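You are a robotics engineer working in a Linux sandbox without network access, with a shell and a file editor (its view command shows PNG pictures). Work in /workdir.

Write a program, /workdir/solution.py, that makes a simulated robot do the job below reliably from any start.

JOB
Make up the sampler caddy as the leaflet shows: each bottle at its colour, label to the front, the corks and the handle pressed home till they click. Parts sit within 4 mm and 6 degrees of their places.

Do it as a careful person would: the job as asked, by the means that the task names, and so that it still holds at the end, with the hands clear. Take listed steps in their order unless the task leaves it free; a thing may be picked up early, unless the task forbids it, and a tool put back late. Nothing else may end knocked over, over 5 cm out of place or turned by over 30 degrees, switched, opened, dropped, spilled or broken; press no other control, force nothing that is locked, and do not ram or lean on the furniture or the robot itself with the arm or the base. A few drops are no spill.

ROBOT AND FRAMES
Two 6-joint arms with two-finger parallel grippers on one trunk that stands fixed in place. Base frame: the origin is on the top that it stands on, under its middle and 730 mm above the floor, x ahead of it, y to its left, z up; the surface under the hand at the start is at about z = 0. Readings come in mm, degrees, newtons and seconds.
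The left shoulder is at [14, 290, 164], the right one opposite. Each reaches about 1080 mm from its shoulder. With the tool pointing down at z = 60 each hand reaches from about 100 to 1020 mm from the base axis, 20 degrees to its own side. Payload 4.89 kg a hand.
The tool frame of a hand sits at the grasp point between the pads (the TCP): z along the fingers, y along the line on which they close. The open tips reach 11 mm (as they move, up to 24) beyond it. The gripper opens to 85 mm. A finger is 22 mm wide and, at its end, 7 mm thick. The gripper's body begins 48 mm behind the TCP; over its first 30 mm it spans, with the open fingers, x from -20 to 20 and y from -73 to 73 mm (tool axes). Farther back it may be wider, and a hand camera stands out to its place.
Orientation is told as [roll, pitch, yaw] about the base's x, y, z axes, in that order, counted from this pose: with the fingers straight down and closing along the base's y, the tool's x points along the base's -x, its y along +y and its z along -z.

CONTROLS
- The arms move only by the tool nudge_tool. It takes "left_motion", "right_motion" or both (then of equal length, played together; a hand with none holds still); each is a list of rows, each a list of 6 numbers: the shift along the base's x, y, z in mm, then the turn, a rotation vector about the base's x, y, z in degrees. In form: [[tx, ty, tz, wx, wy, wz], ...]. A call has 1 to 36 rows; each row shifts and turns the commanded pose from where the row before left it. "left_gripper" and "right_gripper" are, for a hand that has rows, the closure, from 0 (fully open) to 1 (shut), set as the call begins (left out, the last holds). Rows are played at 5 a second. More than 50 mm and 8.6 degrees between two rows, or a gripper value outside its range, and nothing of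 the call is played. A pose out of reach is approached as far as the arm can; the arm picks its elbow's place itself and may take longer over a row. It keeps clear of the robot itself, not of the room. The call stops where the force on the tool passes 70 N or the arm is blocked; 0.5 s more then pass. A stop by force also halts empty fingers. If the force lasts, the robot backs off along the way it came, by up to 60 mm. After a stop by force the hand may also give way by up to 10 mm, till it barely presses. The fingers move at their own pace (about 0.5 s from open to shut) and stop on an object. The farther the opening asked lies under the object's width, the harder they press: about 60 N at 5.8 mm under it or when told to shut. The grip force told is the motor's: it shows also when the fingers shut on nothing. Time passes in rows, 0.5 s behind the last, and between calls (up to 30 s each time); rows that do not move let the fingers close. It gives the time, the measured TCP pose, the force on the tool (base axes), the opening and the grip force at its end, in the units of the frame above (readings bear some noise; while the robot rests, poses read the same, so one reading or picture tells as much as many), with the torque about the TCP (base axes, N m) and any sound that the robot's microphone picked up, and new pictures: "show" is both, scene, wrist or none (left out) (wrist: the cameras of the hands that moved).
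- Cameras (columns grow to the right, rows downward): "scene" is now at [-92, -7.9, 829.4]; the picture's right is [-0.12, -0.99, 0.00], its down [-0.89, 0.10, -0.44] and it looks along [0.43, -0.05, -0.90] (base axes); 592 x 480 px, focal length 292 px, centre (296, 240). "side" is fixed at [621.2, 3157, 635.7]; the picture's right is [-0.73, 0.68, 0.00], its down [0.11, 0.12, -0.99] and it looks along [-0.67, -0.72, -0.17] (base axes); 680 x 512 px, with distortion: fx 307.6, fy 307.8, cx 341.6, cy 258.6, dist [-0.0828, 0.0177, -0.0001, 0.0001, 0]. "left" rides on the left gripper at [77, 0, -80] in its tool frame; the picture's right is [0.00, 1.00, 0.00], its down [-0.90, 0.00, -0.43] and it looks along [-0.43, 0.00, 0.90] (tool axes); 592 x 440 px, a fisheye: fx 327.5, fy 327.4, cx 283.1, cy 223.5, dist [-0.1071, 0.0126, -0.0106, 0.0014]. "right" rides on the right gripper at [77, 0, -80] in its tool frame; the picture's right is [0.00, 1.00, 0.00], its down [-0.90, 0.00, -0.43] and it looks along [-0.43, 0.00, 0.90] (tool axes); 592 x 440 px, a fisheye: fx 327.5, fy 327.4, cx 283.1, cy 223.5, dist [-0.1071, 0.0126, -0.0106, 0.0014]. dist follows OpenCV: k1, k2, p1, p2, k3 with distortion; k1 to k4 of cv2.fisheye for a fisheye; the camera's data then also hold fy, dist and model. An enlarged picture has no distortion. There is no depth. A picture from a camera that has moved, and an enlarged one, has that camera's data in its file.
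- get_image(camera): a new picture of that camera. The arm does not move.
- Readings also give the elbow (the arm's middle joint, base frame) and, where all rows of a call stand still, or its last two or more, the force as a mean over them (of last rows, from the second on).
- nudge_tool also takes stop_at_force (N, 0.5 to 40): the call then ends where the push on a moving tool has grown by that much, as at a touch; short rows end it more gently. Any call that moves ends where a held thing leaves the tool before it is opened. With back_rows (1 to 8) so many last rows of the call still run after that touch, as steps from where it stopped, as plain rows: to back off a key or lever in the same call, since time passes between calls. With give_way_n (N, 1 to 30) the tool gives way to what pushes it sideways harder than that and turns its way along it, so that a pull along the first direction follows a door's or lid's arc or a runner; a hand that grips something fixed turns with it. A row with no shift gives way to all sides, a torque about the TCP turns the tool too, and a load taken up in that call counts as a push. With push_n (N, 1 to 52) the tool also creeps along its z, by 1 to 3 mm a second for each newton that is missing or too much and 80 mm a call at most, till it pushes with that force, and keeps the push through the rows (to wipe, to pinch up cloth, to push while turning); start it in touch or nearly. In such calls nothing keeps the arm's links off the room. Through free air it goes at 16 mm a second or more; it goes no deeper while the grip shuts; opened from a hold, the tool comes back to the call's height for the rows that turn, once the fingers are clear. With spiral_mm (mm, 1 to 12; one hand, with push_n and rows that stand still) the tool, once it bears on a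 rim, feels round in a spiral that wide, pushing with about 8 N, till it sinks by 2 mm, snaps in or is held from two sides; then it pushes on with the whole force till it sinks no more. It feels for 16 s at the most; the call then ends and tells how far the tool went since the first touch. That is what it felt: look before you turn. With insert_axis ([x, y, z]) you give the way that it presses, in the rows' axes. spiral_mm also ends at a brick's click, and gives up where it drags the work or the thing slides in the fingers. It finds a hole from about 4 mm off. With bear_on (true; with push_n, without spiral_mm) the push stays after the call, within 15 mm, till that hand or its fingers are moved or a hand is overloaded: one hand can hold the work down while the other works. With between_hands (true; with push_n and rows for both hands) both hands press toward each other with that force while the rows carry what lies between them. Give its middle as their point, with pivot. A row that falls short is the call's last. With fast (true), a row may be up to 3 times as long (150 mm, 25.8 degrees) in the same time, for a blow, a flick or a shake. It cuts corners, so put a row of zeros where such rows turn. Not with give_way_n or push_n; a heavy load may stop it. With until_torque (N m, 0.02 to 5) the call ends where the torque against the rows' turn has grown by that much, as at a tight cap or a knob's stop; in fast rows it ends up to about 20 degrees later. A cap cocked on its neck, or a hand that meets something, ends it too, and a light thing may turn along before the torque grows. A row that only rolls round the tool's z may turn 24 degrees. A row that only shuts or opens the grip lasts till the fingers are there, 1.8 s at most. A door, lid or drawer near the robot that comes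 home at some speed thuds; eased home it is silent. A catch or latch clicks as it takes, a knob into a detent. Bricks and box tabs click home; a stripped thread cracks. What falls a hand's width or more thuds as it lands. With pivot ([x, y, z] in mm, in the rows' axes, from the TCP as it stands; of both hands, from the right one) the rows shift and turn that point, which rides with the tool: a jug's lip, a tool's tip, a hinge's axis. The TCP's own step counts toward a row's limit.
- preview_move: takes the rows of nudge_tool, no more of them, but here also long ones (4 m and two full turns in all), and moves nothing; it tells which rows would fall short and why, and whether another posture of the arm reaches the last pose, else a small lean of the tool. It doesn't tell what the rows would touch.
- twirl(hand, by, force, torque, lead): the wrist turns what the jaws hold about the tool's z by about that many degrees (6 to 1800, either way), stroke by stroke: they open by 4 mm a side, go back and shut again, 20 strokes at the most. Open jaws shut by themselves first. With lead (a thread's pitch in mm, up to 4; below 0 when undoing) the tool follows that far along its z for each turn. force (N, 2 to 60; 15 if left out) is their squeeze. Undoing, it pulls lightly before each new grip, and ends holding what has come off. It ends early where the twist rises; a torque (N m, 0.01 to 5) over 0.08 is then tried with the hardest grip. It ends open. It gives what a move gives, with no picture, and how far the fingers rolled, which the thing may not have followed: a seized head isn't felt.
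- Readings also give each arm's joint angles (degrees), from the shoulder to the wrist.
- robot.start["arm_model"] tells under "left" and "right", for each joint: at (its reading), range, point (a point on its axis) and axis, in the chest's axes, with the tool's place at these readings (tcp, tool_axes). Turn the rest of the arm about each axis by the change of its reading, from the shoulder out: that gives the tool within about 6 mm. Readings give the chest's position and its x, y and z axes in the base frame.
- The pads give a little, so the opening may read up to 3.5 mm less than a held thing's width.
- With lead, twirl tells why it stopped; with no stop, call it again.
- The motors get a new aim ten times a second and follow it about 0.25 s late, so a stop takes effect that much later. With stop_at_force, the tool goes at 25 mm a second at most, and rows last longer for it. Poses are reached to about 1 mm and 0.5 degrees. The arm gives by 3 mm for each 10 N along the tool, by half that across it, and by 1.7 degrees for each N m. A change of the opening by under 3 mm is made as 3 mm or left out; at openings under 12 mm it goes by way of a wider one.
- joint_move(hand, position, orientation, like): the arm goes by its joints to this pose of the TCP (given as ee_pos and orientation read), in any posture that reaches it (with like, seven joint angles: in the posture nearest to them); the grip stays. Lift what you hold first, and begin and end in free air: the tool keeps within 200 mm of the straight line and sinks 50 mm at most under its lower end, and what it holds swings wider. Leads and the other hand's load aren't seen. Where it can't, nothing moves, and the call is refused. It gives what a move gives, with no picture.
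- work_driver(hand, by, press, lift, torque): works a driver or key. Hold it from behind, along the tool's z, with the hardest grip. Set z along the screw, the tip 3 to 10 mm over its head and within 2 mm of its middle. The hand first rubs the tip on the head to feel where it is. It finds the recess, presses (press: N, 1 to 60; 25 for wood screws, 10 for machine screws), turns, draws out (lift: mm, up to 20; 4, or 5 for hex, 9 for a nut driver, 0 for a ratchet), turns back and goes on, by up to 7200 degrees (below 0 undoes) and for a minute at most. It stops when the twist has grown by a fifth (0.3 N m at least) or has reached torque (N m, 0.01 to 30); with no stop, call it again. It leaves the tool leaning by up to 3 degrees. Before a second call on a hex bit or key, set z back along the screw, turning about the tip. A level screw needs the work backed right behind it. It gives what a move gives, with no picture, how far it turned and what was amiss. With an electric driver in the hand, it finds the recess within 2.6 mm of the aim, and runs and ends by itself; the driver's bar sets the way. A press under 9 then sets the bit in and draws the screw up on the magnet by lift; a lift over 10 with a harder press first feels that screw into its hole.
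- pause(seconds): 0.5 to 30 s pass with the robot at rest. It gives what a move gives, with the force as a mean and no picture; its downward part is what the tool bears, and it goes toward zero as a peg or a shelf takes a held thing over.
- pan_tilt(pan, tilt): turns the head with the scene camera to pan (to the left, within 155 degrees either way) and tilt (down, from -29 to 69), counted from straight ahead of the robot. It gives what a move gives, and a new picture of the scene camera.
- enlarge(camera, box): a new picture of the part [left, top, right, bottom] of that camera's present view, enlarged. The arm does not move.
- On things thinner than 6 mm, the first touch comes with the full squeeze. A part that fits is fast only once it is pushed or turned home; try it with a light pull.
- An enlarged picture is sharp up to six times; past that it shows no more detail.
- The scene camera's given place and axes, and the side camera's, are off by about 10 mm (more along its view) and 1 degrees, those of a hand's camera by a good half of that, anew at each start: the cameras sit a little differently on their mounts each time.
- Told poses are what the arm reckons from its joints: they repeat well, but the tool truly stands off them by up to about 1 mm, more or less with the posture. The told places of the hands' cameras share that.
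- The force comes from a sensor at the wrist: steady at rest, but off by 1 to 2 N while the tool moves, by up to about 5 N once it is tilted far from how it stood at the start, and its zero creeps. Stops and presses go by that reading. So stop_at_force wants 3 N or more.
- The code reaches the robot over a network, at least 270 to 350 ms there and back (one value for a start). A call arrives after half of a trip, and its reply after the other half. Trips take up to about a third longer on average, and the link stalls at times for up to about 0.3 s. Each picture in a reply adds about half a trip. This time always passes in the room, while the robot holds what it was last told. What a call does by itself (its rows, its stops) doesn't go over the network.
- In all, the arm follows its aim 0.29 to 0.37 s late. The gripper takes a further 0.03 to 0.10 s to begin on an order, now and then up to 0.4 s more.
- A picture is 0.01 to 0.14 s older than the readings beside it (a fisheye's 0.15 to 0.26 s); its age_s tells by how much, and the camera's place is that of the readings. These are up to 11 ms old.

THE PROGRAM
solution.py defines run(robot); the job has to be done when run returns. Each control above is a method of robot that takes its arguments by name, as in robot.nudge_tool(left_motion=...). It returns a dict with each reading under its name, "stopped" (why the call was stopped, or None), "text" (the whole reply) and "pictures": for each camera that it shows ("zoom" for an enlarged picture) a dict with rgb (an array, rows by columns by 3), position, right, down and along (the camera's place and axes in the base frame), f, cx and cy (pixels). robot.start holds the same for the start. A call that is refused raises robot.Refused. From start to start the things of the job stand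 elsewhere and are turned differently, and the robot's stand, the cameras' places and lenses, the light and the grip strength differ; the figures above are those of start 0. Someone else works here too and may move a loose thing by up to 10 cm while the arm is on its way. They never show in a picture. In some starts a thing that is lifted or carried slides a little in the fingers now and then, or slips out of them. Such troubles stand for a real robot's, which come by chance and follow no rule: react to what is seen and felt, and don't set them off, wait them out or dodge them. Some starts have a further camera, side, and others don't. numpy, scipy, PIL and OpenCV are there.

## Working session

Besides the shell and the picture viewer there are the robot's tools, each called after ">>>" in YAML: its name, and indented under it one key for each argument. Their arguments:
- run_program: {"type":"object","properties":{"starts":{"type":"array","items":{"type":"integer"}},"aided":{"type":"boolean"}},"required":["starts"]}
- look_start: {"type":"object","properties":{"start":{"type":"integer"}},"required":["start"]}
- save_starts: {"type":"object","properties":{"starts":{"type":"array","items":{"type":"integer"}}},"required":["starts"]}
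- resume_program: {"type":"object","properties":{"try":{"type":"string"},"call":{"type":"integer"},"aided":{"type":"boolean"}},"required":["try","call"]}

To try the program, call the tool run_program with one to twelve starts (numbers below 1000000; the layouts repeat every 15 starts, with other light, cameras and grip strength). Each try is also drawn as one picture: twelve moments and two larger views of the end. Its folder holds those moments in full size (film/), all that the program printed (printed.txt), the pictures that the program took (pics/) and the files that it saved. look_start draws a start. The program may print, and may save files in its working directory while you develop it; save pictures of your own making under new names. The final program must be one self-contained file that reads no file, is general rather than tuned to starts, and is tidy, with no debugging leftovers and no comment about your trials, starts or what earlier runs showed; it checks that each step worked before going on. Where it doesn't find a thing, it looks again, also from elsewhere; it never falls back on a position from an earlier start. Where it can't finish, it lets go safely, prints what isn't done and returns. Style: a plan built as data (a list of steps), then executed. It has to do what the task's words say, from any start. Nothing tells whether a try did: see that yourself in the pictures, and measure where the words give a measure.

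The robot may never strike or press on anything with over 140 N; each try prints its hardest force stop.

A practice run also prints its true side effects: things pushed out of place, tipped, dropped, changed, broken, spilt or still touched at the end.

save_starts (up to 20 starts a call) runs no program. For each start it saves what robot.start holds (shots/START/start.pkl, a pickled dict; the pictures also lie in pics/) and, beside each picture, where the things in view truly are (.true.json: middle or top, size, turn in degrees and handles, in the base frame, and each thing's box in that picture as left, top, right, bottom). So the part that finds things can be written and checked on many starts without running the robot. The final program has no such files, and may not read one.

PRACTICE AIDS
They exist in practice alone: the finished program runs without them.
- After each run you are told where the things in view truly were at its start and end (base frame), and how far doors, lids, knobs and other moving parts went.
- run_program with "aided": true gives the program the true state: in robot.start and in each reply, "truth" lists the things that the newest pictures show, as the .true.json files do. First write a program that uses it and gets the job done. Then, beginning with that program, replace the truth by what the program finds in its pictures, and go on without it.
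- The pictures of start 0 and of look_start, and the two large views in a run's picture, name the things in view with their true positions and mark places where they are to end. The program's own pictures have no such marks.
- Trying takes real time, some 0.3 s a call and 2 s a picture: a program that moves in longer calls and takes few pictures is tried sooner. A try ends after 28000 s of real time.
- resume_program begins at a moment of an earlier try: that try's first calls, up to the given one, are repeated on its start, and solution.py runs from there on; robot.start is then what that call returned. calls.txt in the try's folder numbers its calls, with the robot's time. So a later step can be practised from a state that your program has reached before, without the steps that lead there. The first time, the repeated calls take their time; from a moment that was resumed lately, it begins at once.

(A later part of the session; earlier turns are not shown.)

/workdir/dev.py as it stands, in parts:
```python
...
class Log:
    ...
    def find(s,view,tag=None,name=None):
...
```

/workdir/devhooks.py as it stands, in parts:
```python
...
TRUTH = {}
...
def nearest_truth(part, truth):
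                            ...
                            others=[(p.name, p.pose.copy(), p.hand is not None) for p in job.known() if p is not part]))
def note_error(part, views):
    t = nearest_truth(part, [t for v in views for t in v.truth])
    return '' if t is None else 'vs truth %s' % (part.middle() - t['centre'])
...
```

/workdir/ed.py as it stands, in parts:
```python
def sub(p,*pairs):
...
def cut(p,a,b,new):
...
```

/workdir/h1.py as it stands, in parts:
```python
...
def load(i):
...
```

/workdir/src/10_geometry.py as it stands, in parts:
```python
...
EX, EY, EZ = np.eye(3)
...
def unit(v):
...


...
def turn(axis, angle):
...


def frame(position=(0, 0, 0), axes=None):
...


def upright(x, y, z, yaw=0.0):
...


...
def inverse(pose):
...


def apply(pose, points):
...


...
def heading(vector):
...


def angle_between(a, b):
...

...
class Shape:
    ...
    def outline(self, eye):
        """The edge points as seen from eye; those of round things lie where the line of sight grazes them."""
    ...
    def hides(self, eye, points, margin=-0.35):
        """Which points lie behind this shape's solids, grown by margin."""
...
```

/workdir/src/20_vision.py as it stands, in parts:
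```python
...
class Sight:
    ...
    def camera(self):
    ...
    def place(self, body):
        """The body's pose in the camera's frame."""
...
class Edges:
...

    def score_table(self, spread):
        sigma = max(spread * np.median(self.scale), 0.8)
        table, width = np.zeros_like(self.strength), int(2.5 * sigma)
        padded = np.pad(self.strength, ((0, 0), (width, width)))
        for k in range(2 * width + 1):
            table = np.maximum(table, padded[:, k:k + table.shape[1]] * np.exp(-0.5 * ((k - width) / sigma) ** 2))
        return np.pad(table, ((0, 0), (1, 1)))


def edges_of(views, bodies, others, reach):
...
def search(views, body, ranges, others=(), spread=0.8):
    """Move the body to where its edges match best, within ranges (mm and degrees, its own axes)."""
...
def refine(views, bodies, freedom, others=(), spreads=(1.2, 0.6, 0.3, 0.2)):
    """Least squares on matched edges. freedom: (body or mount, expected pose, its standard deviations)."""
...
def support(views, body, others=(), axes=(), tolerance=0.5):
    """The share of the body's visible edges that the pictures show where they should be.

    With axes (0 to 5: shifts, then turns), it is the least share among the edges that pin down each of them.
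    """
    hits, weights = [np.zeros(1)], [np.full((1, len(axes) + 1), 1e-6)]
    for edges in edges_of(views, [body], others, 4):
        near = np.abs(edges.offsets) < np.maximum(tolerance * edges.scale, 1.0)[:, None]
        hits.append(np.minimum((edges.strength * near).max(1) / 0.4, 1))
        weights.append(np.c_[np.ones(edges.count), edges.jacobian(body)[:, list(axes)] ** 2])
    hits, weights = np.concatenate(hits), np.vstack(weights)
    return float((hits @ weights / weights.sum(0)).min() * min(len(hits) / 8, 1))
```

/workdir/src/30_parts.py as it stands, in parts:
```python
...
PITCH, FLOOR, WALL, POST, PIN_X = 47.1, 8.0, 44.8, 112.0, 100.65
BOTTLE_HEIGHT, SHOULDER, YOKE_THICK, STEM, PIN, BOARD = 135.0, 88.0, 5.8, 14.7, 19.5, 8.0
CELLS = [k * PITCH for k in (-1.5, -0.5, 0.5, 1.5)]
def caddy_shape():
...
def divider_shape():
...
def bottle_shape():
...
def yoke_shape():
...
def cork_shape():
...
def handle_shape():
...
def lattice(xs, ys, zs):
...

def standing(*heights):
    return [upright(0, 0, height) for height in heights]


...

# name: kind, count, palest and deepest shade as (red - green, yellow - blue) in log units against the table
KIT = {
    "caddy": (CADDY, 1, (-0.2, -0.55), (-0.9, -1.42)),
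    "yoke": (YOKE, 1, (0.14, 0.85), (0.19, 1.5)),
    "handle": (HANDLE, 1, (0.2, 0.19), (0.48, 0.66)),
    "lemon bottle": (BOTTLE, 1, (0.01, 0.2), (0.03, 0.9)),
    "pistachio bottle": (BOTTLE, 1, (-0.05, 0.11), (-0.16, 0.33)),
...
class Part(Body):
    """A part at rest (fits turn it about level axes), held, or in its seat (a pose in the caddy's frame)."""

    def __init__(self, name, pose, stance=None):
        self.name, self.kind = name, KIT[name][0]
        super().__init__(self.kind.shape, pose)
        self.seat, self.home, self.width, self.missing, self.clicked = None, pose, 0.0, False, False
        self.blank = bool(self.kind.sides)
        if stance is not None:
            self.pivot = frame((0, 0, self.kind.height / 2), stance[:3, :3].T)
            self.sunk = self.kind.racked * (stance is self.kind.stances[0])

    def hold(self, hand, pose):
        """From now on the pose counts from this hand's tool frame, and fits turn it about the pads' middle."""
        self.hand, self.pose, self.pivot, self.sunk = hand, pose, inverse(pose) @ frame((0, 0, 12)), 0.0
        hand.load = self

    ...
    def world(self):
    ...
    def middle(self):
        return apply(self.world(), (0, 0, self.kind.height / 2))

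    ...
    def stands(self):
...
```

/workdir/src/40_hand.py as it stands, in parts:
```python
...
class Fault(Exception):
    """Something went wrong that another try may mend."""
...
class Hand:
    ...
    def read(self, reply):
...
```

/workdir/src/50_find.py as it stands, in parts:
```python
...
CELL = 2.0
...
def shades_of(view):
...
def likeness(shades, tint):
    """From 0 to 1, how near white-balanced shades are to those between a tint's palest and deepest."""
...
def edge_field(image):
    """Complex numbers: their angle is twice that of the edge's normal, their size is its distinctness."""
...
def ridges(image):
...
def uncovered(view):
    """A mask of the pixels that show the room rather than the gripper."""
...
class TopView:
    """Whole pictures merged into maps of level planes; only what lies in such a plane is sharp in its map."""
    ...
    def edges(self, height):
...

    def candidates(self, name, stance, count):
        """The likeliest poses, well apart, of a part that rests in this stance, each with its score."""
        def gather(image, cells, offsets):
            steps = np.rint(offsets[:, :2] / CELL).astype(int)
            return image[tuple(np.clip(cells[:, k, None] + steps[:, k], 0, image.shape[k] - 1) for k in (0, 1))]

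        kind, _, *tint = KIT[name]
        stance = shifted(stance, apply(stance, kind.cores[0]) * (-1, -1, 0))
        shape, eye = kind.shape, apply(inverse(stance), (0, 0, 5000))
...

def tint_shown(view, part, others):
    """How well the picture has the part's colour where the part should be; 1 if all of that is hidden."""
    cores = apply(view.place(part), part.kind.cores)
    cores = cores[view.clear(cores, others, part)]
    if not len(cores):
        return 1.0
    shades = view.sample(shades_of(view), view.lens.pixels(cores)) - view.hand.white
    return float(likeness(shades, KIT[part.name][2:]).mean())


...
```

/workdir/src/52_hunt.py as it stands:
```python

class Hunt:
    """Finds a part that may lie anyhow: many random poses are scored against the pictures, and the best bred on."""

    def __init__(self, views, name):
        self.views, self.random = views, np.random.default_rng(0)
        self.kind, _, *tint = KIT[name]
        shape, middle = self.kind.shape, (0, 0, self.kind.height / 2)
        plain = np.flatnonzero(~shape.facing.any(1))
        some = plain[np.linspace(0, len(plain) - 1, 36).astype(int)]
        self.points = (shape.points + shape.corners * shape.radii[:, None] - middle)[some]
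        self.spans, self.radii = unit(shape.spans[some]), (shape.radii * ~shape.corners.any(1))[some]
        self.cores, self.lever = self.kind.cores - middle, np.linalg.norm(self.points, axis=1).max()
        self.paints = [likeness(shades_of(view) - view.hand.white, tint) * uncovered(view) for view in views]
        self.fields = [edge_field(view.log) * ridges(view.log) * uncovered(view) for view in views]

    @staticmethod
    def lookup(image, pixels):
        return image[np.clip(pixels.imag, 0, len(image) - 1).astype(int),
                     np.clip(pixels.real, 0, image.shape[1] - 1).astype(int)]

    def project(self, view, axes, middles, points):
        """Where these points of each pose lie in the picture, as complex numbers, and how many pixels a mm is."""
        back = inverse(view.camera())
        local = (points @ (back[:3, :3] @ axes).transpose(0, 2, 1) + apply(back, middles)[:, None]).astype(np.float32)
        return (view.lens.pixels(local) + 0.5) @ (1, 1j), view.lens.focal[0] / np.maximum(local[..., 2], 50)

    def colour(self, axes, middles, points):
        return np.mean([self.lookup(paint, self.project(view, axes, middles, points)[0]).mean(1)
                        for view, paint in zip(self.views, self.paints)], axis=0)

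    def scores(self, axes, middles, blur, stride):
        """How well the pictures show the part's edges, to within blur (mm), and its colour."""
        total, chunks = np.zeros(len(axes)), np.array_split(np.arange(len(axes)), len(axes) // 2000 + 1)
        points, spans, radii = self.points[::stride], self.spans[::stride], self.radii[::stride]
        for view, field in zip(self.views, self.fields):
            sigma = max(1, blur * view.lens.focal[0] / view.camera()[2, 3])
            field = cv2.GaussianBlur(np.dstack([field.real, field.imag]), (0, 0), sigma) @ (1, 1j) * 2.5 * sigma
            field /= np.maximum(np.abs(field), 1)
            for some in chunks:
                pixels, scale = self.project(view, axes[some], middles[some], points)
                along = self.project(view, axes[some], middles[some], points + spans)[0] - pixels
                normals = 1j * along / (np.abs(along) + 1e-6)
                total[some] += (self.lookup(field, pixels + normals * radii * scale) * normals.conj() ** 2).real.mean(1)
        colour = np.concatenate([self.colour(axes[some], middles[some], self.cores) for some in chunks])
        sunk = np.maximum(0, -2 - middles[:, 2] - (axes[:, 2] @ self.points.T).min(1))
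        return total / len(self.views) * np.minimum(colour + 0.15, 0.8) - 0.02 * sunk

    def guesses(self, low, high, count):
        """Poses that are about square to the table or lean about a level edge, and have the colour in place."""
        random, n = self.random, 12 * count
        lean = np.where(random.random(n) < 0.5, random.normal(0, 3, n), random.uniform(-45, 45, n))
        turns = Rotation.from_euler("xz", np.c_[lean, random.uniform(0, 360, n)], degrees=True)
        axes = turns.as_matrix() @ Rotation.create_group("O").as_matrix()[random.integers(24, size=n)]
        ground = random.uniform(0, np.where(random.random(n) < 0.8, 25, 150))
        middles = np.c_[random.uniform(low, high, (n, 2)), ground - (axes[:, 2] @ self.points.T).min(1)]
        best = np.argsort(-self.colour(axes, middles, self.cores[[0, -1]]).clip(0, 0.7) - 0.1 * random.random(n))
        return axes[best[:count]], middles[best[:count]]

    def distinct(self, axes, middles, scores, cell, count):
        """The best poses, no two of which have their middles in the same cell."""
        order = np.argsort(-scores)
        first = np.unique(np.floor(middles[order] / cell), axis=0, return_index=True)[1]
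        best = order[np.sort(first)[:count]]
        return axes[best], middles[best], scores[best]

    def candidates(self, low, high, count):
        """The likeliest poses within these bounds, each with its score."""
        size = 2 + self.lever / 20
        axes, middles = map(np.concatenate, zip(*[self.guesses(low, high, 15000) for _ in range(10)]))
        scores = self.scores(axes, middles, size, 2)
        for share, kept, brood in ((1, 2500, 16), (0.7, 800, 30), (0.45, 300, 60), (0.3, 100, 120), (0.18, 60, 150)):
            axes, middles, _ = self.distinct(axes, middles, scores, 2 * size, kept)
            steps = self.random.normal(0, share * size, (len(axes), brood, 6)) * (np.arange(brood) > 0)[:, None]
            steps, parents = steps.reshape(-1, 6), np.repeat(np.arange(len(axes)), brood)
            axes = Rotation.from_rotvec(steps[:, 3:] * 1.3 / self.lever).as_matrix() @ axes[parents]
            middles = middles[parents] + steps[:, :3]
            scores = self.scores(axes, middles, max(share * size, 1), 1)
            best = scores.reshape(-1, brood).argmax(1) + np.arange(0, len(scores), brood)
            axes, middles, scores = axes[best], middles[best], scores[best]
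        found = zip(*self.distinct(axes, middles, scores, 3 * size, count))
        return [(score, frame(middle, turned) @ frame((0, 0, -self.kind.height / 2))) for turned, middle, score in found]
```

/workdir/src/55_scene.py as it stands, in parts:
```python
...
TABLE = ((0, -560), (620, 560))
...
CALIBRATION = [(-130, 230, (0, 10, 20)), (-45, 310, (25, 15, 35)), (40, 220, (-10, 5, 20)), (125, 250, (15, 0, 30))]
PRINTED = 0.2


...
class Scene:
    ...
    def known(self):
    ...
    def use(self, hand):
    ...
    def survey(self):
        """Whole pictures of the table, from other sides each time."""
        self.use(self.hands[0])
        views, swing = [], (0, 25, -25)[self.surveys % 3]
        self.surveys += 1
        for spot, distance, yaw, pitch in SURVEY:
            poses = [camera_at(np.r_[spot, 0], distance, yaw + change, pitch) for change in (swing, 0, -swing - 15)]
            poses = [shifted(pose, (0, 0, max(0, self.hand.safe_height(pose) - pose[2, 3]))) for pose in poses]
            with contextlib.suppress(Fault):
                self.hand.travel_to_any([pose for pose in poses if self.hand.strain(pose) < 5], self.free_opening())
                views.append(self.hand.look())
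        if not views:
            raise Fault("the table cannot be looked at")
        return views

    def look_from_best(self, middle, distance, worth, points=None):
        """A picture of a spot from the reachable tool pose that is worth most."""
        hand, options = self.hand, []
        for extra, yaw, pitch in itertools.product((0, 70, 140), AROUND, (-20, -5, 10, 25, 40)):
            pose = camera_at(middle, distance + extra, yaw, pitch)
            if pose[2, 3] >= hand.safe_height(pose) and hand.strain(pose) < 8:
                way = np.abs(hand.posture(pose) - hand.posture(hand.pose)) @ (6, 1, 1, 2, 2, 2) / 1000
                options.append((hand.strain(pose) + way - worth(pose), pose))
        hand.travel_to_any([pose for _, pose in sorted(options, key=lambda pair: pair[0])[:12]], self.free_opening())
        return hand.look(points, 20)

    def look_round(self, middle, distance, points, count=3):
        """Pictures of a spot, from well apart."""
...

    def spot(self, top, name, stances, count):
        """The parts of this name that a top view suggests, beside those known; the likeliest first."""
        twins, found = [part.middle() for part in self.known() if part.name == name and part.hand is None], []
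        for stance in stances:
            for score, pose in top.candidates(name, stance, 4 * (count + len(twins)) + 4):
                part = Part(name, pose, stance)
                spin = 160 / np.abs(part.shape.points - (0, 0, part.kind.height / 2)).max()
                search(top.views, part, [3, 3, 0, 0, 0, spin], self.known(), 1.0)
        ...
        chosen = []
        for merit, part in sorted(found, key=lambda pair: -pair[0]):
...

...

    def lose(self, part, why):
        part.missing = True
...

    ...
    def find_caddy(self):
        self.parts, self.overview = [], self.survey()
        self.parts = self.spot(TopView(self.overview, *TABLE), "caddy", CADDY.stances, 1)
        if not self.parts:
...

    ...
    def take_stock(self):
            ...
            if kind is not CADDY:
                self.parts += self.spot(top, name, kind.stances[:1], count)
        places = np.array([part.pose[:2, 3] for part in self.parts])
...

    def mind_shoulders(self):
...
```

```bash
cd /workdir && cat dr.py h1.py h2.py h4.py; cat dev.py | head -80; cat build.py pr.sh; ls runs
```

```text
from sv import *
def drops():
    out=[]
    for f in sorted(glob.glob('/workdir/runs/014_*/log.pkl')):
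        L=Log(os.path.basename(os.path.dirname(f))); prev=[]
        for k,d in enumerate(L.log['drops']):
            T=[]
            for i in d['views']:
                for t in L.log['views'][i]['truth']:
                    if not any(u['name']==t['name'] and np.linalg.norm(np.subtract(u['centre'],t['centre']))<6 for u in T): T.append(t)
            known=[Part(n,p) for n,p in d['known']]
            c=[t for t in T if NAMES[t['name']]==d['name'] and not any(q.name==d['name'] and np.linalg.norm(q.middle()-t['centre'])<8 for q in known)]
            new=[t for t in c if not any(np.linalg.norm(np.subtract(t['centre'],u))<4 for u in prev)]
            prev+=[t['centre'] for t in c]
            out.append(dict(L=L,run=L.dir[-2:],k=k,d=d,true=new[0] if new else None,twins=c,known=known,name=d['name']))
    return out
if __name__=='__main__':
    D=drops()
    for n in ('divider','yoke','handle','bottle','cork'):
        print(n,' | '.join('%d: '%i+('none' if x['true'] is None else 'd%.0f z%.0f t%.0f'%(np.linalg.norm(x['d']['at'][:2,3]-x['true']['centre'][:2]),x['true']['centre'][2],x['true']['tilt'])) for i,x in enumerate(D) if n in x['name']))
    ims=[]
    for i,x in enumerate(D):
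        if x['name']=='divider':
            v=x['L'].view(x['d']['views'][0]); im=cv2.cvtColor(v.rgb,cv2.COLOR_RGB2BGR)
            if x['true']: cv2.circle(im,tuple(int(a) for a in v.lens.pixels(apply(inverse(v.camera()),x['true']['centre']))),4,(0,0,255),-1)
            cv2.putText(im,str(i),(5,30),0,1,(255,255,255),2); ims.append(im)
    mont(ims,'tmp/a.png',4,0.75)
from dr import *
import time
D=drops()
def load(i):
    x=D[i]; vs=[x['L'].view(k) for k in x['d']['views']]
    for v in vs: v.hand.white=x['d']['white']
    return x,vs
if __name__=='__main__':
  for i in [int(a) for a in sys.argv[1:]]:
    x,vs=load(i); t0=time.time(); at=x['d']['at'][:2,3]
    c=Hunt(vs,x['name']).candidates(at-200,at+200,12); out=''
    for s,p in c[:8]:
        m=apply(p,(0,0,KIT[x['name']][0].height/2)); e=np.linalg.norm(m-x['true']['centre'])
        tw=any(np.linalg.norm(m-t['centre'])<8 for t in x['twins']) or any(q.name==x['name'] and np.linalg.norm(q.middle()-m)<8 for q in x['known'])
        out+=' %.2f'%s+('[%.1f t%.0f]'%(e,angle_between(p[:3,2],EZ)) if e<8 else 'T' if tw else '')
    print(i,x['name'][:4],'t%d'%x['true']['tilt'],'%.0fs'%(time.time()-t0),out,flush=True)
from h1 import *
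def even_support(views, body, others, tol):
    hits,W=[],[]
    for e in edges_of(views,[body],others,4):
        near=np.abs(e.offsets)<np.maximum(tol*e.scale,1.0)[:,None]
        hits.append((e.strength*near).max(1)); P=body.shape.points; q=(P[e.index]-(P.max(0)+P.min(0))/2)/(np.ptp(P,axis=0)/2)
        W.append(np.c_[np.ones(e.count),np.maximum(q,0)**2,np.maximum(-q,0)**2])
    if not hits: return np.zeros(3)
    h=np.concatenate(hits); W=np.vstack(W); h2=np.minimum(h/.4,1)
    a=(h2@W+.6)/(W.sum(0)+1); b=(h@W+.4)/(W.sum(0)+1)
    return np.array([a[0],a.min(),b.min()])
for i in [int(a) for a in sys.argv[1:]]:
    x,vs=load(i); t0=time.time(); at=x['d']['at'][:2,3]; res=[]
    for s,p in Hunt(vs,x['name']).candidates(at-200,at+200,20):
        part=Part(x['name'],p,p); lever=np.abs(part.shape.points-(0,0,part.kind.height/2)).max(); a=120/lever
        refine(vs,[part],[(part,part.pose,[2,2,2,a,a,a])],x['known'],(2,1.2,.7,.4))
        m=part.middle(); e=np.linalg.norm(m-x['true']['centre'])
        tw=any(np.linalg.norm(m-t['centre'])<8 for t in x['twins']) or any(q.name==x['name'] and np.linalg.norm(q.middle()-m)<8 for q in x['known'])
        if tw and e>=8: continue
        res.append((e,angle_between(part.pose[:3,2],EZ),np.r_[s,even_support(vs,part,x['known'],.7)]))
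    good=sorted([r for r in res if r[0]<4],key=lambda r:-r[2][2]); bad=np.array([r[2] for r in res if r[0]>=8]).reshape(-1,4)
    print(i,x['name'][:4],'t%d'%x['true']['tilt'],'%.0fs'%(time.time()-t0),'e%.1f t%.0f'%good[0][:2] if good else '-',good[0][2] if good else '-','bad',bad.max(0,initial=0),'prod %.2f/%.2f'%(good[0][2][0]*good[0][2][2] if good else 0,(bad[:,0]*bad[:,2]).max(initial=0)),flush=True)
from h1 import *
def build(b=6.,t=88.,w=17.4,r=2.):
    s=Shape(6); s.box((-w,-w,b),(w,w,t),r); s.solid((-w+.5,-w+.5,b+.5),(w-.5,w-.5,t-.5)); s.rod((0,0,103),(0,0,133),10.5,solid=False); return s
for i in (5,18,27,47):
    x,vs=load(i); at=np.array(x['true']['centre'][:2])
    s,p=Hunt(vs,x['name']).candidates(at-10,at+10,1)[0]; part=Part(x['name'],p,p)
    measure(vs,build,dict(b=6.,t=88.,w=17.4),[part],[(part,part.pose,[2,2,2,2,2,2])],['b','w'],x['known'],spreads=(3,2,1.5,1,.7,.5,.4))
    print(part.middle()-x['true']['centre'],support(vs,part,x['known'],(),.7))
import pickle, glob, sys, os
from mont import mont
for _f in sorted(glob.glob('/workdir/src/*.py')):
    exec(compile(open(_f).read(),_f,'exec'))
np.set_printoptions(precision=2,suppress=True,linewidth=170)
note_error=lambda *a:''
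class FakeHand:
    def __init__(s,pose,opening=85,mount=None): s.pose,s.opening,s.mount=pose,opening,mount or Body()
def logview(l,mount=None):
    return View(l['pic'],FakeHand(frame(l['p'],l['R']),l.get('w',85),mount))
def draw(view,bodies,others=(),scale=1,tol=0.5,gr=False):
    im=cv2.cvtColor(view.rgb,cv2.COLOR_RGB2BGR); im=cv2.resize(im,None,fx=scale,fy=scale,interpolation=cv2.INTER_CUBIC)
    for e in edges_of([view],bodies,others,3):
        near=np.abs(e.offsets)<np.maximum(tol*e.scale,1.0)[:,None]; ok=(e.strength*near).max(1)>0
        for p,n,o in zip(e.pixels,e.normals,ok):
            t=np.array([-n[1],n[0]])*2; q=lambda x:tuple(int(v) for v in np.rint(((x+.5)*scale-.5)*16))
            cv2.line(im,q(p-t),q(p+t),(0,255,0) if o else (0,0,255),1,cv2.LINE_AA,4)
    return im
def measure(views,build,dims,bodies,freedom,free_dims,others=(),spreads=(2,1.5,1,.7,.5,.3,.2,.15,.15),sig=3.):
    """fit dims of a shape together with poses"""
    memo=[]; orig=Shape.pieces; state={'k':0}
    def pieces(self,length):
        if state['k']>=len(memo): memo.append(orig(self,length))
        state['k']+=1; return memo[state['k']-1]
    def make(d):
        state['k']=0; Shape.pieces=pieces
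        try: return build(**d)
        finally: Shape.pieces=orig
    d0=dict(dims); dims=dict(dims)
    prior=np.r_[np.concatenate([1/np.square(s) for _,_,s in freedom]),np.full(len(free_dims),1/sig**2)]
    for spread in spreads:
        sh=make(dims)
        for b in bodies: b.shape=sh
        alts=[make({**dims,k:dims[k]+.05}) for k in free_dims]
        found=edges_of(views,bodies,others,3*spread+1); slopes=[]
        for e in found:
            parts=[e.jacobian(b) for b,_,_ in freedom]; pl=e.view.place(e.body); eye=inverse(pl)[:3,3]
            ex=[((a.outline(eye)[e.index]-e.points)*20*(e.slope@pl[:3,:3])).sum(1)[:,None] for a in alts]
            slopes.append(np.hstack([np.zeros((e.count,6)) if p is None else p for p in parts]+ex))
        away=np.r_[np.concatenate([b.away_from(x) for b,x,_ in freedom]),[dims[k]-d0[k] for k in free_dims]]
        step=np.zeros(len(prior))
        for _ in range(8):
            N=np.diag(prior); pull=-prior*away
            for e,s in zip(found,slopes):
                o,w=e.match(s@step,spread); w=w/(.36+(.15*e.scale)**2); N+=s.T@(s*w[:,None]); pull+=s.T@(w*o)
            step=np.linalg.solve(N,pull)
        for k,(b,_,_) in enumerate(freedom): b.step(step[6*k:6*k+6])
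        for k,s in zip(free_dims,step[6*len(freedom):]): dims[k]+=s
    sd=np.sqrt(np.diag(np.linalg.inv(N)))[6*len(freedom):]
    print('  '.join(f'{k}={dims[k]:.2f}({s:.2f})' for k,s in zip(free_dims,sd)))
    for b in bodies: b.shape=make(dims)
    return dims
def kind_of(name):
    return dict(caddy=CADDY, divider=DIVIDER, yoke=YOKE, cork=CORK, handle=HANDLE, bottle=BOTTLE)[name.split()[-1]]
class Log:
    def __init__(s,run):
        s.dir=glob.glob(f'/workdir/runs/{run:03d}_*')[0] if isinstance(run,int) else f'/workdir/runs/{run}'; s.log=pickle.load(open(s.dir+'/log.pkl','rb')); s.fits=s.log['fits']; s.n=len(s.log['views'])
    def view(s,i,mount=None):
        l=s.log['views'][i]; pic={**l['pic'],'rgb':cv2.imdecode(l['pic']['rgb'],1)}
        v=View(pic,FakeHand(l['tool'],l['w'],mount or Body(pose=l['mount'].copy()))); v.truth=l['truth']; v.index=i; return v
    def fit(s,k):
        f=s.fits[k]; v=s.view(f['view']); v.slack.pose=f['slack'].copy()
        def mk(n,p,h):
            q=Part(n,p.copy()); q.blank=False
            if h: q.sunk=0; q.hand=v.hand; q.pivot=inverse(q.pose)@frame((0,0,12))
            return q
        return v,mk(f['name'],f['pose'],f['held']),[mk(*o) for o in f['others']]
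    def find(s,view,tag=None,name=None):
        return [k for k,f in enumerate(s.fits) if f['view']==view and tag in (None,f['tag']) and name in (None,f['name'])]
    def show(s,views,out='tmp/a.png',cols=3,scale=1,plain=False):
        ims=[]
        for i in views:
            ks=s.find(i); v=s.view(i); im=cv2.cvtColor(v.rgb,cv2.COLOR_RGB2BGR)
            if ks and not plain:
                fs=[s.fit(k) for k in ks]; v=fs[-1][0]; bodies=list({p.name:p for _,p,_ in fs}.values())
                im=draw(v,bodies,[o for o in fs[-1][2] if not any(o.name==b.name and np.allclose(o.pose,b.pose,atol=12) for b in bodies)])
            cv2.putText(im,str(i),(5,22),0,.8,(255,255,255),2); ims.append(im)
        mont(ims,out,cols,scale)
import glob,sys
final='final' in sys.argv
text=''.join(open(f).read() for f in sorted(glob.glob('/workdir/src/*.py')))
if final: text=''.join(l for l in text.splitlines(True) if not l.rstrip().endswith('# dev'))
else: text+=open('/workdir/devhooks.py').read()+''.join(open(f).read() for f in sys.argv[1:])
open('/workdir/solution.py','w').write(text); compile(text,'solution.py','exec'); print(len(text.splitlines()),'lines')
#!/bin/bash
grep -v '^left\|^right\|^chest\|^head\|^clock\|^survey\|^parts\|^calib' runs/$1/printed.txt | sed 's/stopped in row/row/; s/; the commanded pose is now the measured one//; s/it sank and bears again, or is held from two sides/SANK/; s/the left tool went since the first touch/went/; s/  */ /g' | cut -c1-${2:-170}
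002_start0
003_start0
004_start0
005_start0
006_start0
007_start0
008_start0
009_start0
010_start0
011_start1
011_start12
011_start2
011_start5
011_start6
011_start7
012_start16
012_start17
012_start18
012_start19
012_start21
012_start23
012_start24
012_start25
012_start26
012_start28
012_start29
013_start16
013_start18
013_start23
013_start30
014_start33
014_start35
014_start36
014_start38
014_start40
```

```bash
cd /workdir && cp -r src old/src_v4 && cat > e1.py <<'EOF'
from ed import sub, cut
sub('src/20_vision.py',
('''    def score_table(self, spread):''', '''    def shown(self, tolerance):
        """From 0 to 1, how clearly the picture has each edge within tolerance (mm) of its place."""
        near = np.abs(self.offsets) < np.maximum(tolerance * self.scale, 1.0)[:, None]
        return np.minimum((self.strength * near).max(1) / 0.4, 1)

    def score_table(self, spread):'''),
('''        near = np.abs(edges.offsets) < np.maximum(tolerance * edges.scale, 1.0)[:, None]
        hits.append(np.minimum((edges.strength * near).max(1) / 0.4, 1))
''', '''        hits.append(edges.shown(tolerance))
'''))
open('src/20_vision.py','a').write('''

def weakest_side(views, body, others):
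    """The least support among the body's six sides; something that only resembles it seldom has them all."""
    found = edges_of(views, [body], others, 4)
    if not found:
        return 0.0
    points, hits = np.vstack([edges.points for edges in found]), np.concatenate([edges.shown(0.7) for edges in found])
    outward = (2 * points - points.max(0) - points.min(0)) / (np.ptp(points, axis=0) + 1e-6)
    sides = np.square(np.maximum(np.c_[outward, -outward], 0))
    return float(((hits @ sides + 0.3) / (sides.sum(0) + 1)).min())
''')

s=open('src/30_parts.py').read()
a=s.index('def standing(*heights):'); b=s.index('# name: kind, count')
s=s[:a]+'''def rolled(axis, angle, height):
    """A stance: turned about the middle of the foot, which ends up at this height."""
    return frame((0, 0, height), turn(axis, angle))


@dataclass(eq=False)
class Kind:
    """What all parts of one kind share, in a part's own frame."""
    shape: Shape
    height: float
    cores: np.ndarray         # points that show its colour
    laid_out: float = 0.0     # the height of its foot in its rack or on its board
    racked: float = 0.0       # how much of it its rack hides
    prints: tuple = ()        # patches of its front, each in another colour than the next
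    sides: tuple = ()         # turns that bring another side, alike but for the print, to the front
    symmetry: tuple = (0,)    # turns that leave it the same
    reversible: bool = False  # whether it is the same upside down
    entry: float = 0.0        # the height over the table at which it enters its seat
    grip: tuple = ()          # standing: its width, the height of the finger tips, the tool's yaws
    pinches: tuple = ()       # fallen: the closing line, its width, a point and how far the tips go beyond that
    halfway: tuple = ()       # stances in which it can be left on its way to standing

    def __post_init__(self):
        self.middle = np.array([0, 0, self.height / 2])
        self.lever = np.linalg.norm(self.shape.points - self.middle, axis=1).max()
        self.flips = [np.eye(4), rolled(EX, 180, self.height)][:1 + self.reversible]


AROUND = tuple(range(0, 360, 30))
CADDY = Kind(caddy_shape(), POST, lattice((-104, -97, 97, 104), (-25.5, 25.5), (POST,)), sides=(0, 180),
             prints=[lattice((x - 12, x + 12), (-30,), (19, 24, 29)) for x in CELLS])
DIVIDER = Kind(divider_shape(), 58.0, lattice((0,), (-18, 0, 18), (55,)), laid_out=BOARD, racked=16.0,
               symmetry=(0, 180), reversible=True, entry=WALL, grip=(5.0, 45.0, (90, -90)),
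               pinches=[(EX, 5.0, (0, 0, 29), -13), (EY, 48.0, (0, 0, 15), 12), (EY, 48.0, (0, 0, 43), 12),
                        (EZ, 58.0, (0, -12, 29), 12), (EZ, 58.0, (0, 12, 29), 12)],
               halfway=[rolled(EX, angle, 24) for angle in (-90, 90)])
BOTTLE = Kind(bottle_shape(), BOTTLE_HEIGHT, lattice((-13, 13), (-13, -6, 6, 13), (82,)), laid_out=BOARD,
              sides=(0, 90, 180, 270), entry=66.0, grip=(21.0, 107.0, (90, 70, 110, 45, 135)),
              prints=[lattice((-10, 0, 10), (-20.4,), (78, 79.5)), lattice((-11, 11), (-20.4,), (57, 63, 69)),
                      lattice((-2, 0, 2), (-20.4,), (60, 62, 64))],
              pinches=[(axis, 40.2, (0, 0, z), 12) for axis in (EX, EY) for z in (65, 45)])
YOKE = Kind(yoke_shape(), YOKE_THICK, lattice((-90, -PITCH, 0, PITCH, 90), (-14, 0, 14), (YOKE_THICK,)), laid_out=16.0,
            symmetry=(0, 180), reversible=True, entry=FLOOR + BOTTLE_HEIGHT, grip=(42.0, -3.0, (0, 180)),
            pinches=[(EY, 42.0, (0, 0, 3), 6)])
CORK = Kind(cork_shape(), 27.0, lattice((-7, 7), (-7, 7), (24,)), laid_out=9.3, racked=STEM - 0.5,
            symmetry=AROUND, entry=FLOOR + BOTTLE_HEIGHT, grip=(28.6, STEM + 1.5, AROUND),
            pinches=[(turn(EZ, spin) @ EX, 28.6, (0, 0, 24), 6) for spin in range(0, 180, 15)],
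            halfway=[rolled(turn(EZ, spin) @ EX, 90, 14.4) for spin in AROUND])
HANDLE = Kind(handle_shape(), 104.5, lattice((-38, -19, 0, 19, 38), (0,), (90.5, 98.5)), laid_out=8.5, racked=PIN - 0.5,
              symmetry=(0, 180), entry=POST + YOKE_THICK, grip=(19.8, 82.5, (0, 180)),
              pinches=[(EY, 19.8, (0, 0, 94.5), 12), (EX, 7.7, (-PIN_X, 0, 62), 10), (EX, 7.7, (PIN_X, 0, 62), 10)])

'''+s[b:]
open('src/30_parts.py','w').write(s)
cut('src/30_parts.py','    def __init__(self, name, pose, stance=None):','    def hold(self, hand, pose):','''    def __init__(self, name, pose):
        self.name, self.kind = name, KIT[name][0]
        super().__init__(self.kind.shape)
        self.seat, self.home, self.width, self.missing, self.clicked = None, pose, 0.0, False, False
        self.blank = bool(self.kind.sides)
        self.rest(pose)

    def rest(self, pose):
        """Take on this pose, the right way up, and level if it is nearly so."""
        kind = self.kind
        pose = max((pose @ flip for flip in kind.flips), key=lambda flipped: flipped[2, 2])
        level = turn(EZ, heading(pose[:3, 0]))
        if angle_between(pose[:3, 2], EZ) < 150 / kind.lever:
            pose = frame(apply(pose, kind.middle) - kind.middle, level)
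        self.pose, self.pivot = pose, frame(kind.middle, pose[:3, :3].T @ level)
        self.sunk = kind.racked * (self.stands() and abs(pose[2, 3] - kind.laid_out) < 2.5)

''')
sub('src/30_parts.py',('apply(self.world(), (0, 0, self.kind.height / 2))','apply(self.world(), self.kind.middle)'))

cut('src/50_find.py','    def candidates(self, name, stance, count):','def tint_shown','''    def candidates(self, name, count):
        """The likeliest poses, well apart, of a part that stands as it was laid out, each with its score."""
        def gather(image, cells, offsets):
            steps = np.rint(offsets[:, :2] / CELL).astype(int)
            return image[tuple(np.clip(cells[:, k, None] + steps[:, k], 0, image.shape[k] - 1) for k in (0, 1))]

        kind, _, *tint = KIT[name]
        stance = frame(kind.laid_out * EZ + kind.cores[0] * (-1, -1, 0))
        shape, eye = kind.shape, kind.cores[0] + 5000 * EZ
        points, spans = shape.outline(eye), unit(shape.spans)
        level = ~shape.hides(eye, points) & (np.abs(spans[:, 2]) < 0.4) & ~shape.facing.any(1)
        points, spans, cores = apply(stance, points[level]), spans[level], apply(stance, kind.cores)
        storeys = np.round(points[:, 2] / 8)
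        layers = [(self.edges(points[layer, 2].mean()), points[layer], spans[layer])
                  for layer in storeys == np.unique(storeys)[:, None] if layer.mean() > 0.08]
        paint = self.paint(cores[:, 2].mean(), tint)
        cells = np.argwhere(cv2.dilate(paint, np.ones((5, 5))) > 0.4)
        best, turns = np.zeros(len(cells)), np.zeros(len(cells))
        for yaw in np.arange(0, 180, np.degrees(3.5 / np.abs(points[:, :2]).max())):
            axes = turn(EZ, yaw).T
            colour = gather(paint, cells, cores @ axes).mean(1)
            good = np.flatnonzero(colour > 0.3)
            score = sum((gather(field, cells[good], at @ axes) @ np.conj(np.square(along @ axes @ (1, -1j, 0)))).real
                        for field, at, along in layers)
            score *= np.minimum(colour[good], 0.8) / sum(len(at) for _, at, _ in layers)
            turns[good[score > best[good]]] = yaw
            best[good] = np.maximum(best[good], score)
        middles, found = cells @ (CELL, CELL * 1j) + stance[:2, 3] @ (1, 1j) * np.exp(1j * np.radians(turns)), []
        while len(found) < count and best.max(initial=0) > 0.08:
            k = best.argmax()
            found.append((best[k], upright(*(self.low + cells[k] * CELL), 0, turns[k]) @ stance))
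            best[np.abs(middles - middles[k]) < 12] = 0
        return found


''')
open('src/52_hunt.py','w').write('''

class Hunt:
    """Finds a part that may lie anyhow: many random poses are scored against the pictures, and the best bred on."""

    def __init__(self, views, name):
        self.views, self.random = views, np.random.default_rng(0)
        self.kind, _, *tint = KIT[name]
        shape, middle = self.kind.shape, self.kind.middle
        plain = np.flatnonzero(~shape.facing.any(1))
        some = plain[np.linspace(0, len(plain) - 1, 36).astype(int)]
        self.points = (shape.points + shape.corners * shape.radii[:, None] - middle)[some]
        self.spans, self.radii = unit(shape.spans[some]), (shape.radii * ~shape.corners.any(1))[some]
        self.cores, self.masks = self.kind.cores - middle, [uncovered(view) for view in views]
        self.paints = [likeness(shades_of(view) - view.hand.white, tint) * mask for view, mask in zip(views, self.masks)]
        self.fields = [edge_field(view.log) * ridges(view.log) * mask for view, mask in zip(views, self.masks)]

    @staticmethod
    def lookup(image, pixels):
        return image[np.clip(pixels.imag, 0, len(image) - 1).astype(int),
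                     np.clip(pixels.real, 0, image.shape[1] - 1).astype(int)]

    @staticmethod
    def project(view, axes, middles, points):
        """Where these points of each pose lie in the picture, as complex numbers, and how many pixels a mm is."""
        back = inverse(view.camera())
        local = (points @ (back[:3, :3] @ axes).transpose(0, 2, 1) + apply(back, middles)[:, None]).astype(np.float32)
        return (view.lens.pixels(local) + 0.5) @ (1, 1j), view.lens.focal[0] / np.maximum(local[..., 2], 50)

    def colour(self, axes, middles, points):
        """For each pose, how well these points show the part's colour, and in how many pictures they lie."""
        paint, count = 0, 0
        for view, image, mask in zip(self.views, self.paints, self.masks):
            pixels = self.project(view, axes, middles, points)[0]
            paint, count = paint + self.lookup(image, pixels).mean(1), count + self.lookup(mask, pixels).mean(1)
        return paint / np.maximum(count, 3), np.maximum(count, 3)

    def scores(self, axes, middles, blur=1.0, stride=1):
        """How well the pictures show the part's edges, to within blur (mm), and its colour."""
        total, chunks = np.zeros(len(axes)), np.array_split(np.arange(len(axes)), len(axes) // 2000 + 1)
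        points, spans, radii = self.points[::stride], self.spans[::stride], self.radii[::stride]
        for view, field in zip(self.views, self.fields):
            sigma = max(1, blur * view.lens.focal[0] / view.camera()[2, 3])
            field = cv2.GaussianBlur(np.dstack([field.real, field.imag]), (0, 0), sigma) @ (1, 1j) * 2.5 * sigma
            field /= np.maximum(np.abs(field), 1)
            for some in chunks:
                pixels, scale = self.project(view, axes[some], middles[some], points)
                along = self.project(view, axes[some], middles[some], points + spans)[0] - pixels
                normals = 1j * along / (np.abs(along) + 1e-6)
                total[some] += (self.lookup(field, pixels + normals * radii * scale) * normals.conj() ** 2).real.mean(1)
        colour, count = np.hstack([self.colour(axes[some], middles[some], self.cores) for some in chunks])
        sunk = np.maximum(0, -2 - middles[:, 2] - (axes[:, 2] @ self.points.T).min(1))
        return total / count * np.minimum(colour + 0.15, 0.8) - 0.02 * sunk

    def guesses(self, low, high, count):
        """Poses that are about square to the table or lean about a level edge, and have the colour in place."""
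        random, n = self.random, 12 * count
        lean = np.where(random.random(n) < 0.5, random.normal(0, 3, n), random.uniform(-45, 45, n))
        turns = Rotation.from_euler("xz", np.c_[lean, random.uniform(0, 360, n)], degrees=True)
        axes = turns.as_matrix() @ Rotation.create_group("O").as_matrix()[random.integers(24, size=n)]
        ground = random.uniform(0, np.where(random.random(n) < 0.8, 25, 150))
        middles = np.c_[random.uniform(low, high, (n, 2)), ground - (axes[:, 2] @ self.points.T).min(1)]
        best = np.argsort(-self.colour(axes, middles, self.cores[[0, -1]])[0].clip(0, 0.7) - 0.1 * random.random(n))
        return axes[best[:count]], middles[best[:count]]

    @staticmethod
    def distinct(axes, middles, scores, cell, count):
        """The best poses, no two of which have their middles in the same cell."""
        order = np.argsort(-scores)
        first = np.unique(np.floor(middles[order] / cell), axis=0, return_index=True)[1]
        best = order[np.sort(first)[:count]]
        return axes[best], middles[best]

    def candidates(self, low, high, count):
        """The likeliest poses within these bounds."""
        size, rounds = 2 + self.kind.lever / 20, 2 + int(np.prod(np.subtract(high, low)) / 22000)
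        axes, middles = map(np.concatenate, zip(*[self.guesses(low, high, 15000) for _ in range(rounds)]))
        scores = self.scores(axes, middles, size, 2)
        for share, kept, brood in ((1, 2500, 16), (0.7, 800, 30), (0.45, 300, 60), (0.3, 100, 120), (0.18, 60, 150)):
            axes, middles = self.distinct(axes, middles, scores, 2 * size, kept)
            steps = self.random.normal(0, share * size, (len(axes), brood, 6)) * (np.arange(brood) > 0)[:, None]
            steps, parents = steps.reshape(-1, 6), np.repeat(np.arange(len(axes)), brood)
            axes = Rotation.from_rotvec(steps[:, 3:] * 1.3 / self.kind.lever).as_matrix() @ axes[parents]
            middles = middles[parents] + steps[:, :3]
            scores = self.scores(axes, middles, max(share * size, 1))
            best = scores.reshape(-1, brood).argmax(1) + np.arange(0, len(scores), brood)
            axes, middles, scores = axes[best], middles[best], scores[best]
        return [frame(middle - turned @ self.kind.middle, turned)
                for turned, middle in zip(*self.distinct(axes, middles, scores, 3 * size, count))]
''')

cut('src/55_scene.py','    def spot(self, top, name, stances, count):','    def lose(self, part, why):','''    def doubts(self, part):
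        return sum(name == part.name and np.linalg.norm(at - part.middle()) < 10 for name, at in self.refuted)

    def likeliest(self, found, count):
        """Of (merit, part) pairs, the best parts that stand in the place neither of a known one nor of each other."""
        chosen = []
        for merit, part in sorted(found, key=lambda pair: -pair[0] * 0.5 ** self.doubts(pair[1])):
            twins = [other for other in self.known() + chosen if other.name == part.name and other.hand is None]
            gaps = [np.linalg.norm(part.middle() - twin.middle()) - (27 if part.sunk else 15) for twin in twins]
            if merit > 0.03 and min(gaps, default=1) > 0 and len(chosen) < count:
                print('   spot', part.name, '%.3f' % merit, part.middle(), part.pose[2, 2:], note_error(part))  # dev
                chosen.append(part)
        return chosen

    def spot(self, top, name, count):
        """The parts of this name that a top view suggests, standing as they were laid out; the likeliest first."""
        found = []
        for score, pose in top.candidates(name, 4 * max(count, KIT[name][1]) + 4):
            part = Part(name, pose)
            spin = 160 / np.abs(part.shape.points - part.kind.middle).max()
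            search(top.views, part, [3, 3, 0, 0, 0, spin], self.known(), 1.0)
            refine(top.views, [part], [(part, part.pose, [2, 2, 0.3, 0.05, 0.05, spin])], self.known(), (1.2, 0.7))
            found.append((score * support(top.views, part, self.known(), (0, 1), 1.0), part))
        return self.likeliest(found, count)

    def hunt(self, views, name, bounds, parts, count):
        """The likeliest among these parts and others of the name that lie anyhow within the bounds."""
        hunt, spin = Hunt(views, name), 120 / KIT[name][0].lever
        if name != "caddy":
            parts = parts + [Part(name, pose) for pose in hunt.candidates(*bounds, 8 * count)]
        for part in parts:
            refine(views, [part], [(part, part.pose, [2, 2, 2, spin, spin, spin])], self.known(), (2, 1.2, 0.7, 0.4))
            part.rest(part.pose)
        scores = hunt.scores(np.array([part.pose[:3, :3] for part in parts]).reshape(-1, 3, 3),
                             np.array([part.middle() for part in parts]).reshape(-1, 3))
        merits = [score * weakest_side(views, part, self.known()) for score, part in zip(scores, parts)]
        return self.likeliest(zip(merits, parts), count)

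    def suspects(self, name, near):
        """What may be the part, round where it was and then all over the table."""
        for local in (True, False)[near is None:]:
            views = self.look_round(np.r_[near, 20], 350, None, 5) if local else self.survey()
            bounds = (near - 210, near + 210) if local else TABLE
            yield from self.hunt(views, name, bounds, self.spot(TopView(views, *bounds), name, 2), 3)

    def inspect(self, suspect):
        """Measure a suspect's whole pose from close by. Gives how sure a find it is, and the part."""
        views, at = self.look_round(suspect.middle(), 230, suspect.points()), suspect.middle()
        search(views, suspect, [4, 4, 4, 1, 1, 4], self.known())
        part, = self.hunt(views, suspect.name, (at[:2] - 12, at[:2] + 12), [suspect], 1) or [suspect]
        quality = weakest_side(views, part, self.known()) * 0.85 ** self.doubts(part)
        note_fit('inspect', views[-1], part, quality, self)  # dev
        if quality < SURE:
            self.refuted.append((part.name, at))
        return quality, part

    def seek(self, name, near):
        """Find a part, at best for sure."""
        finds = [(UNSURE, None)]
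        for suspect in self.suspects(name, near):
            finds.append(self.inspect(suspect))
            if finds[-1][0] >= SURE:
                break
        part = max(finds, key=lambda find: find[0])[1]
        if part is None:
            raise Fault(f"the {name} cannot be found")
        return part

    def fetch(self, name):
        """A loose part of this name, its place known."""
        loose = [part for part in self.parts if part.name == name and part.seat is None]
        missing = [part for part in loose if part.missing]
        if loose and not missing:
            return loose[0]
        found = self.seek(name, missing[0].middle()[:2] if missing else None)
        self.parts = [found] + [part for part in self.parts if part not in missing[:1]]
        self.mind_shoulders()
        return found

''')
sub('src/55_scene.py',
('PRINTED = 0.2\n','PRINTED, SURE, UNSURE = 0.2, 0.62, 0.4\n'),
('''        hand, options = self.hand, []
        for extra, yaw''','''        self.use(self.hands[0])
        hand, options = self.hand, []
        for extra, yaw'''),
('"caddy", CADDY.stances, 1)','"caddy", 1)'),
('self.spot(top, name, kind.stances[:1], count)','self.spot(top, name, count)'))
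sub('devhooks.py',("""def note_error(part, views):
    t = nearest_truth(part, [t for v in views for t in v.truth])""","""def note_error(part):
    t = nearest_truth(part, TRUTH.get('all', [])[-120:])"""))
EOF
cat ed.py; python3 e1.py && cat > h5.py <<'EOF'
from h1 import *
note_fit=lambda *a:None
class S(Scene):
    def __init__(s,known): s.parts,s.refuted,s.caddy=known,[],None
import builtins; P=print; print=lambda *a,**k:None
import dev; dev.print=print
for i in [int(a) for a in sys.argv[1:]]:
    x,vs=load(i)
    if not x['true']: continue
    t0=time.time(); at=x['d']['at'][:2,3]; sc=S(x['known']); b=(at-210,at+210); out=''
    for part in sc.hunt(vs,x['name'],b,[],3):
        m=part.middle(); e=np.linalg.norm(m-x['true']['centre'])
        tw=any(np.linalg.norm(m-t['centre'])<8 for t in x['twins'])
        out+=' | %.2f'%weakest_side(vs,part,x['known'])+(' e%.1f t%.0f'%(e,angle_between(part.pose[:3,2],EZ)) if e<8 else ' T' if tw else '')
    P(i,x['name'][:4],'t%d'%x['true']['tilt'],'%.0fs'%(time.time()-t0),out,flush=True)
EOF
(python3 h5.py 0 1 2 12 13 23 24 32 33 34 43 44 14 25 > tmp/o1 2>&1 & python3 h5.py 4 5 6 7 16 17 18 19 27 28 29 47 8 41 42 52 53 3 15 35 > tmp/o2 2>&1; wait); cat tmp/o1 tmp/o2
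```

```text
def sub(p,*pairs):
    p='/workdir/'+p; s=open(p).read()
    for a,b in pairs:
        assert s.count(a)==1,(p,a,s.count(a)); s=s.replace(a,b)
    open(p,'w').write(s)
def cut(p,a,b,new):
    p='/workdir/'+p; s=open(p).read(); i=s.index(a); j=s.index(b,i) if b else len(s); open(p,'w').write(s[:i]+new+s[j:])
0 divi t180 16s  | 0.74 e0.7 t0 | 0.33 | 0.34
1 divi t90 15s  | 0.78 e1.3 t89 | 0.38 | 0.34
2 divi t90 16s  | 0.76 T | 0.54 T | 0.63 e2.2 t88
12 divi t74 14s  | 0.59 e1.0 t74 | 0.31 | 0.28
13 divi t90 14s  | 0.35 | 0.33 | 0.28
23 divi t90 15s  | 0.72 e1.4 t90 | 0.35 | 0.40
24 divi t90 16s  | 0.84 T | 0.31 e0.6 t90 | 0.34 T
32 divi t90 14s  | 0.66 e1.6 t89 | 0.43 | 0.33
33 divi t90 15s  | 0.76 e1.6 t90 | 0.72 T | 0.52
34 divi t99 13s  | 0.66 T | 0.63 T | 0.48 e1.5 t81
43 divi t90 15s  | 0.77 e0.7 t90 | 0.34 | 0.31
44 divi t90 15s  | 0.66 T | 0.38 | 0.30
14 yoke t6 16s  | 0.91 e0.8 t6 | 0.61 | 0.25
25 yoke t0 15s  | 0.74 e1.0 t0 | 0.19 | 0.18
4 lemo t0 16s  | 0.51 e0.8 t0 | 0.36 | 0.28
5 pist t96 15s  | 0.54 e2.7 t95 | 0.30 | 0.33
6 anis t90 15s  | 0.45 e0.9 t90 | 0.29 | 0.26
7 melo t59 14s  | 0.39 | 0.28 | 0.23
16 lemo t0 14s  | 0.62 e0.6 t0 | 0.33 | 0.28
17 pist t0 16s  | 0.64 e0.5 t0 | 0.30
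18 anis t90 15s  | 0.60 e1.5 t90 | 0.35 | 0.32
19 melo t87 15s  | 0.28 e5.3 t96 | 0.21 | 0.31
27 lemo t90 16s  | 0.51 e2.1 t91 | 0.47 | 0.30
28 anis t79 14s  | 0.51 e1.4 t80 | 0.29 | 0.35
29 melo t96 15s  | 0.36 e2.8 t96 | 0.27 | 0.20
47 lemo t90 17s  | 0.47 e1.2 t92 | 0.38 | 0.29
8 cork t0 14s  | 0.82 e1.0 t0 | 0.23 | 0.22
41 cork t60 12s  | 0.73 T | 0.34 e6.8 t23 | 0.28
42 cork t90 9s  | 0.80 T | 0.37 | 0.27
52 cork t60 9s  | 0.61 e1.1 t60 | 0.22
53 cork t0 9s  | 0.77 e0.9 t0 | 0.71 T | 0.26
3 hand t0 11s  | 0.85 e0.7 t0 | 0.23 | 0.20
15 hand t8 10s  | 0.77 e0.7 t7 | 0.34 | 0.29
35 hand t56 11s  | 0.89 e0.6 t56 | 0.26 | 0.33
```

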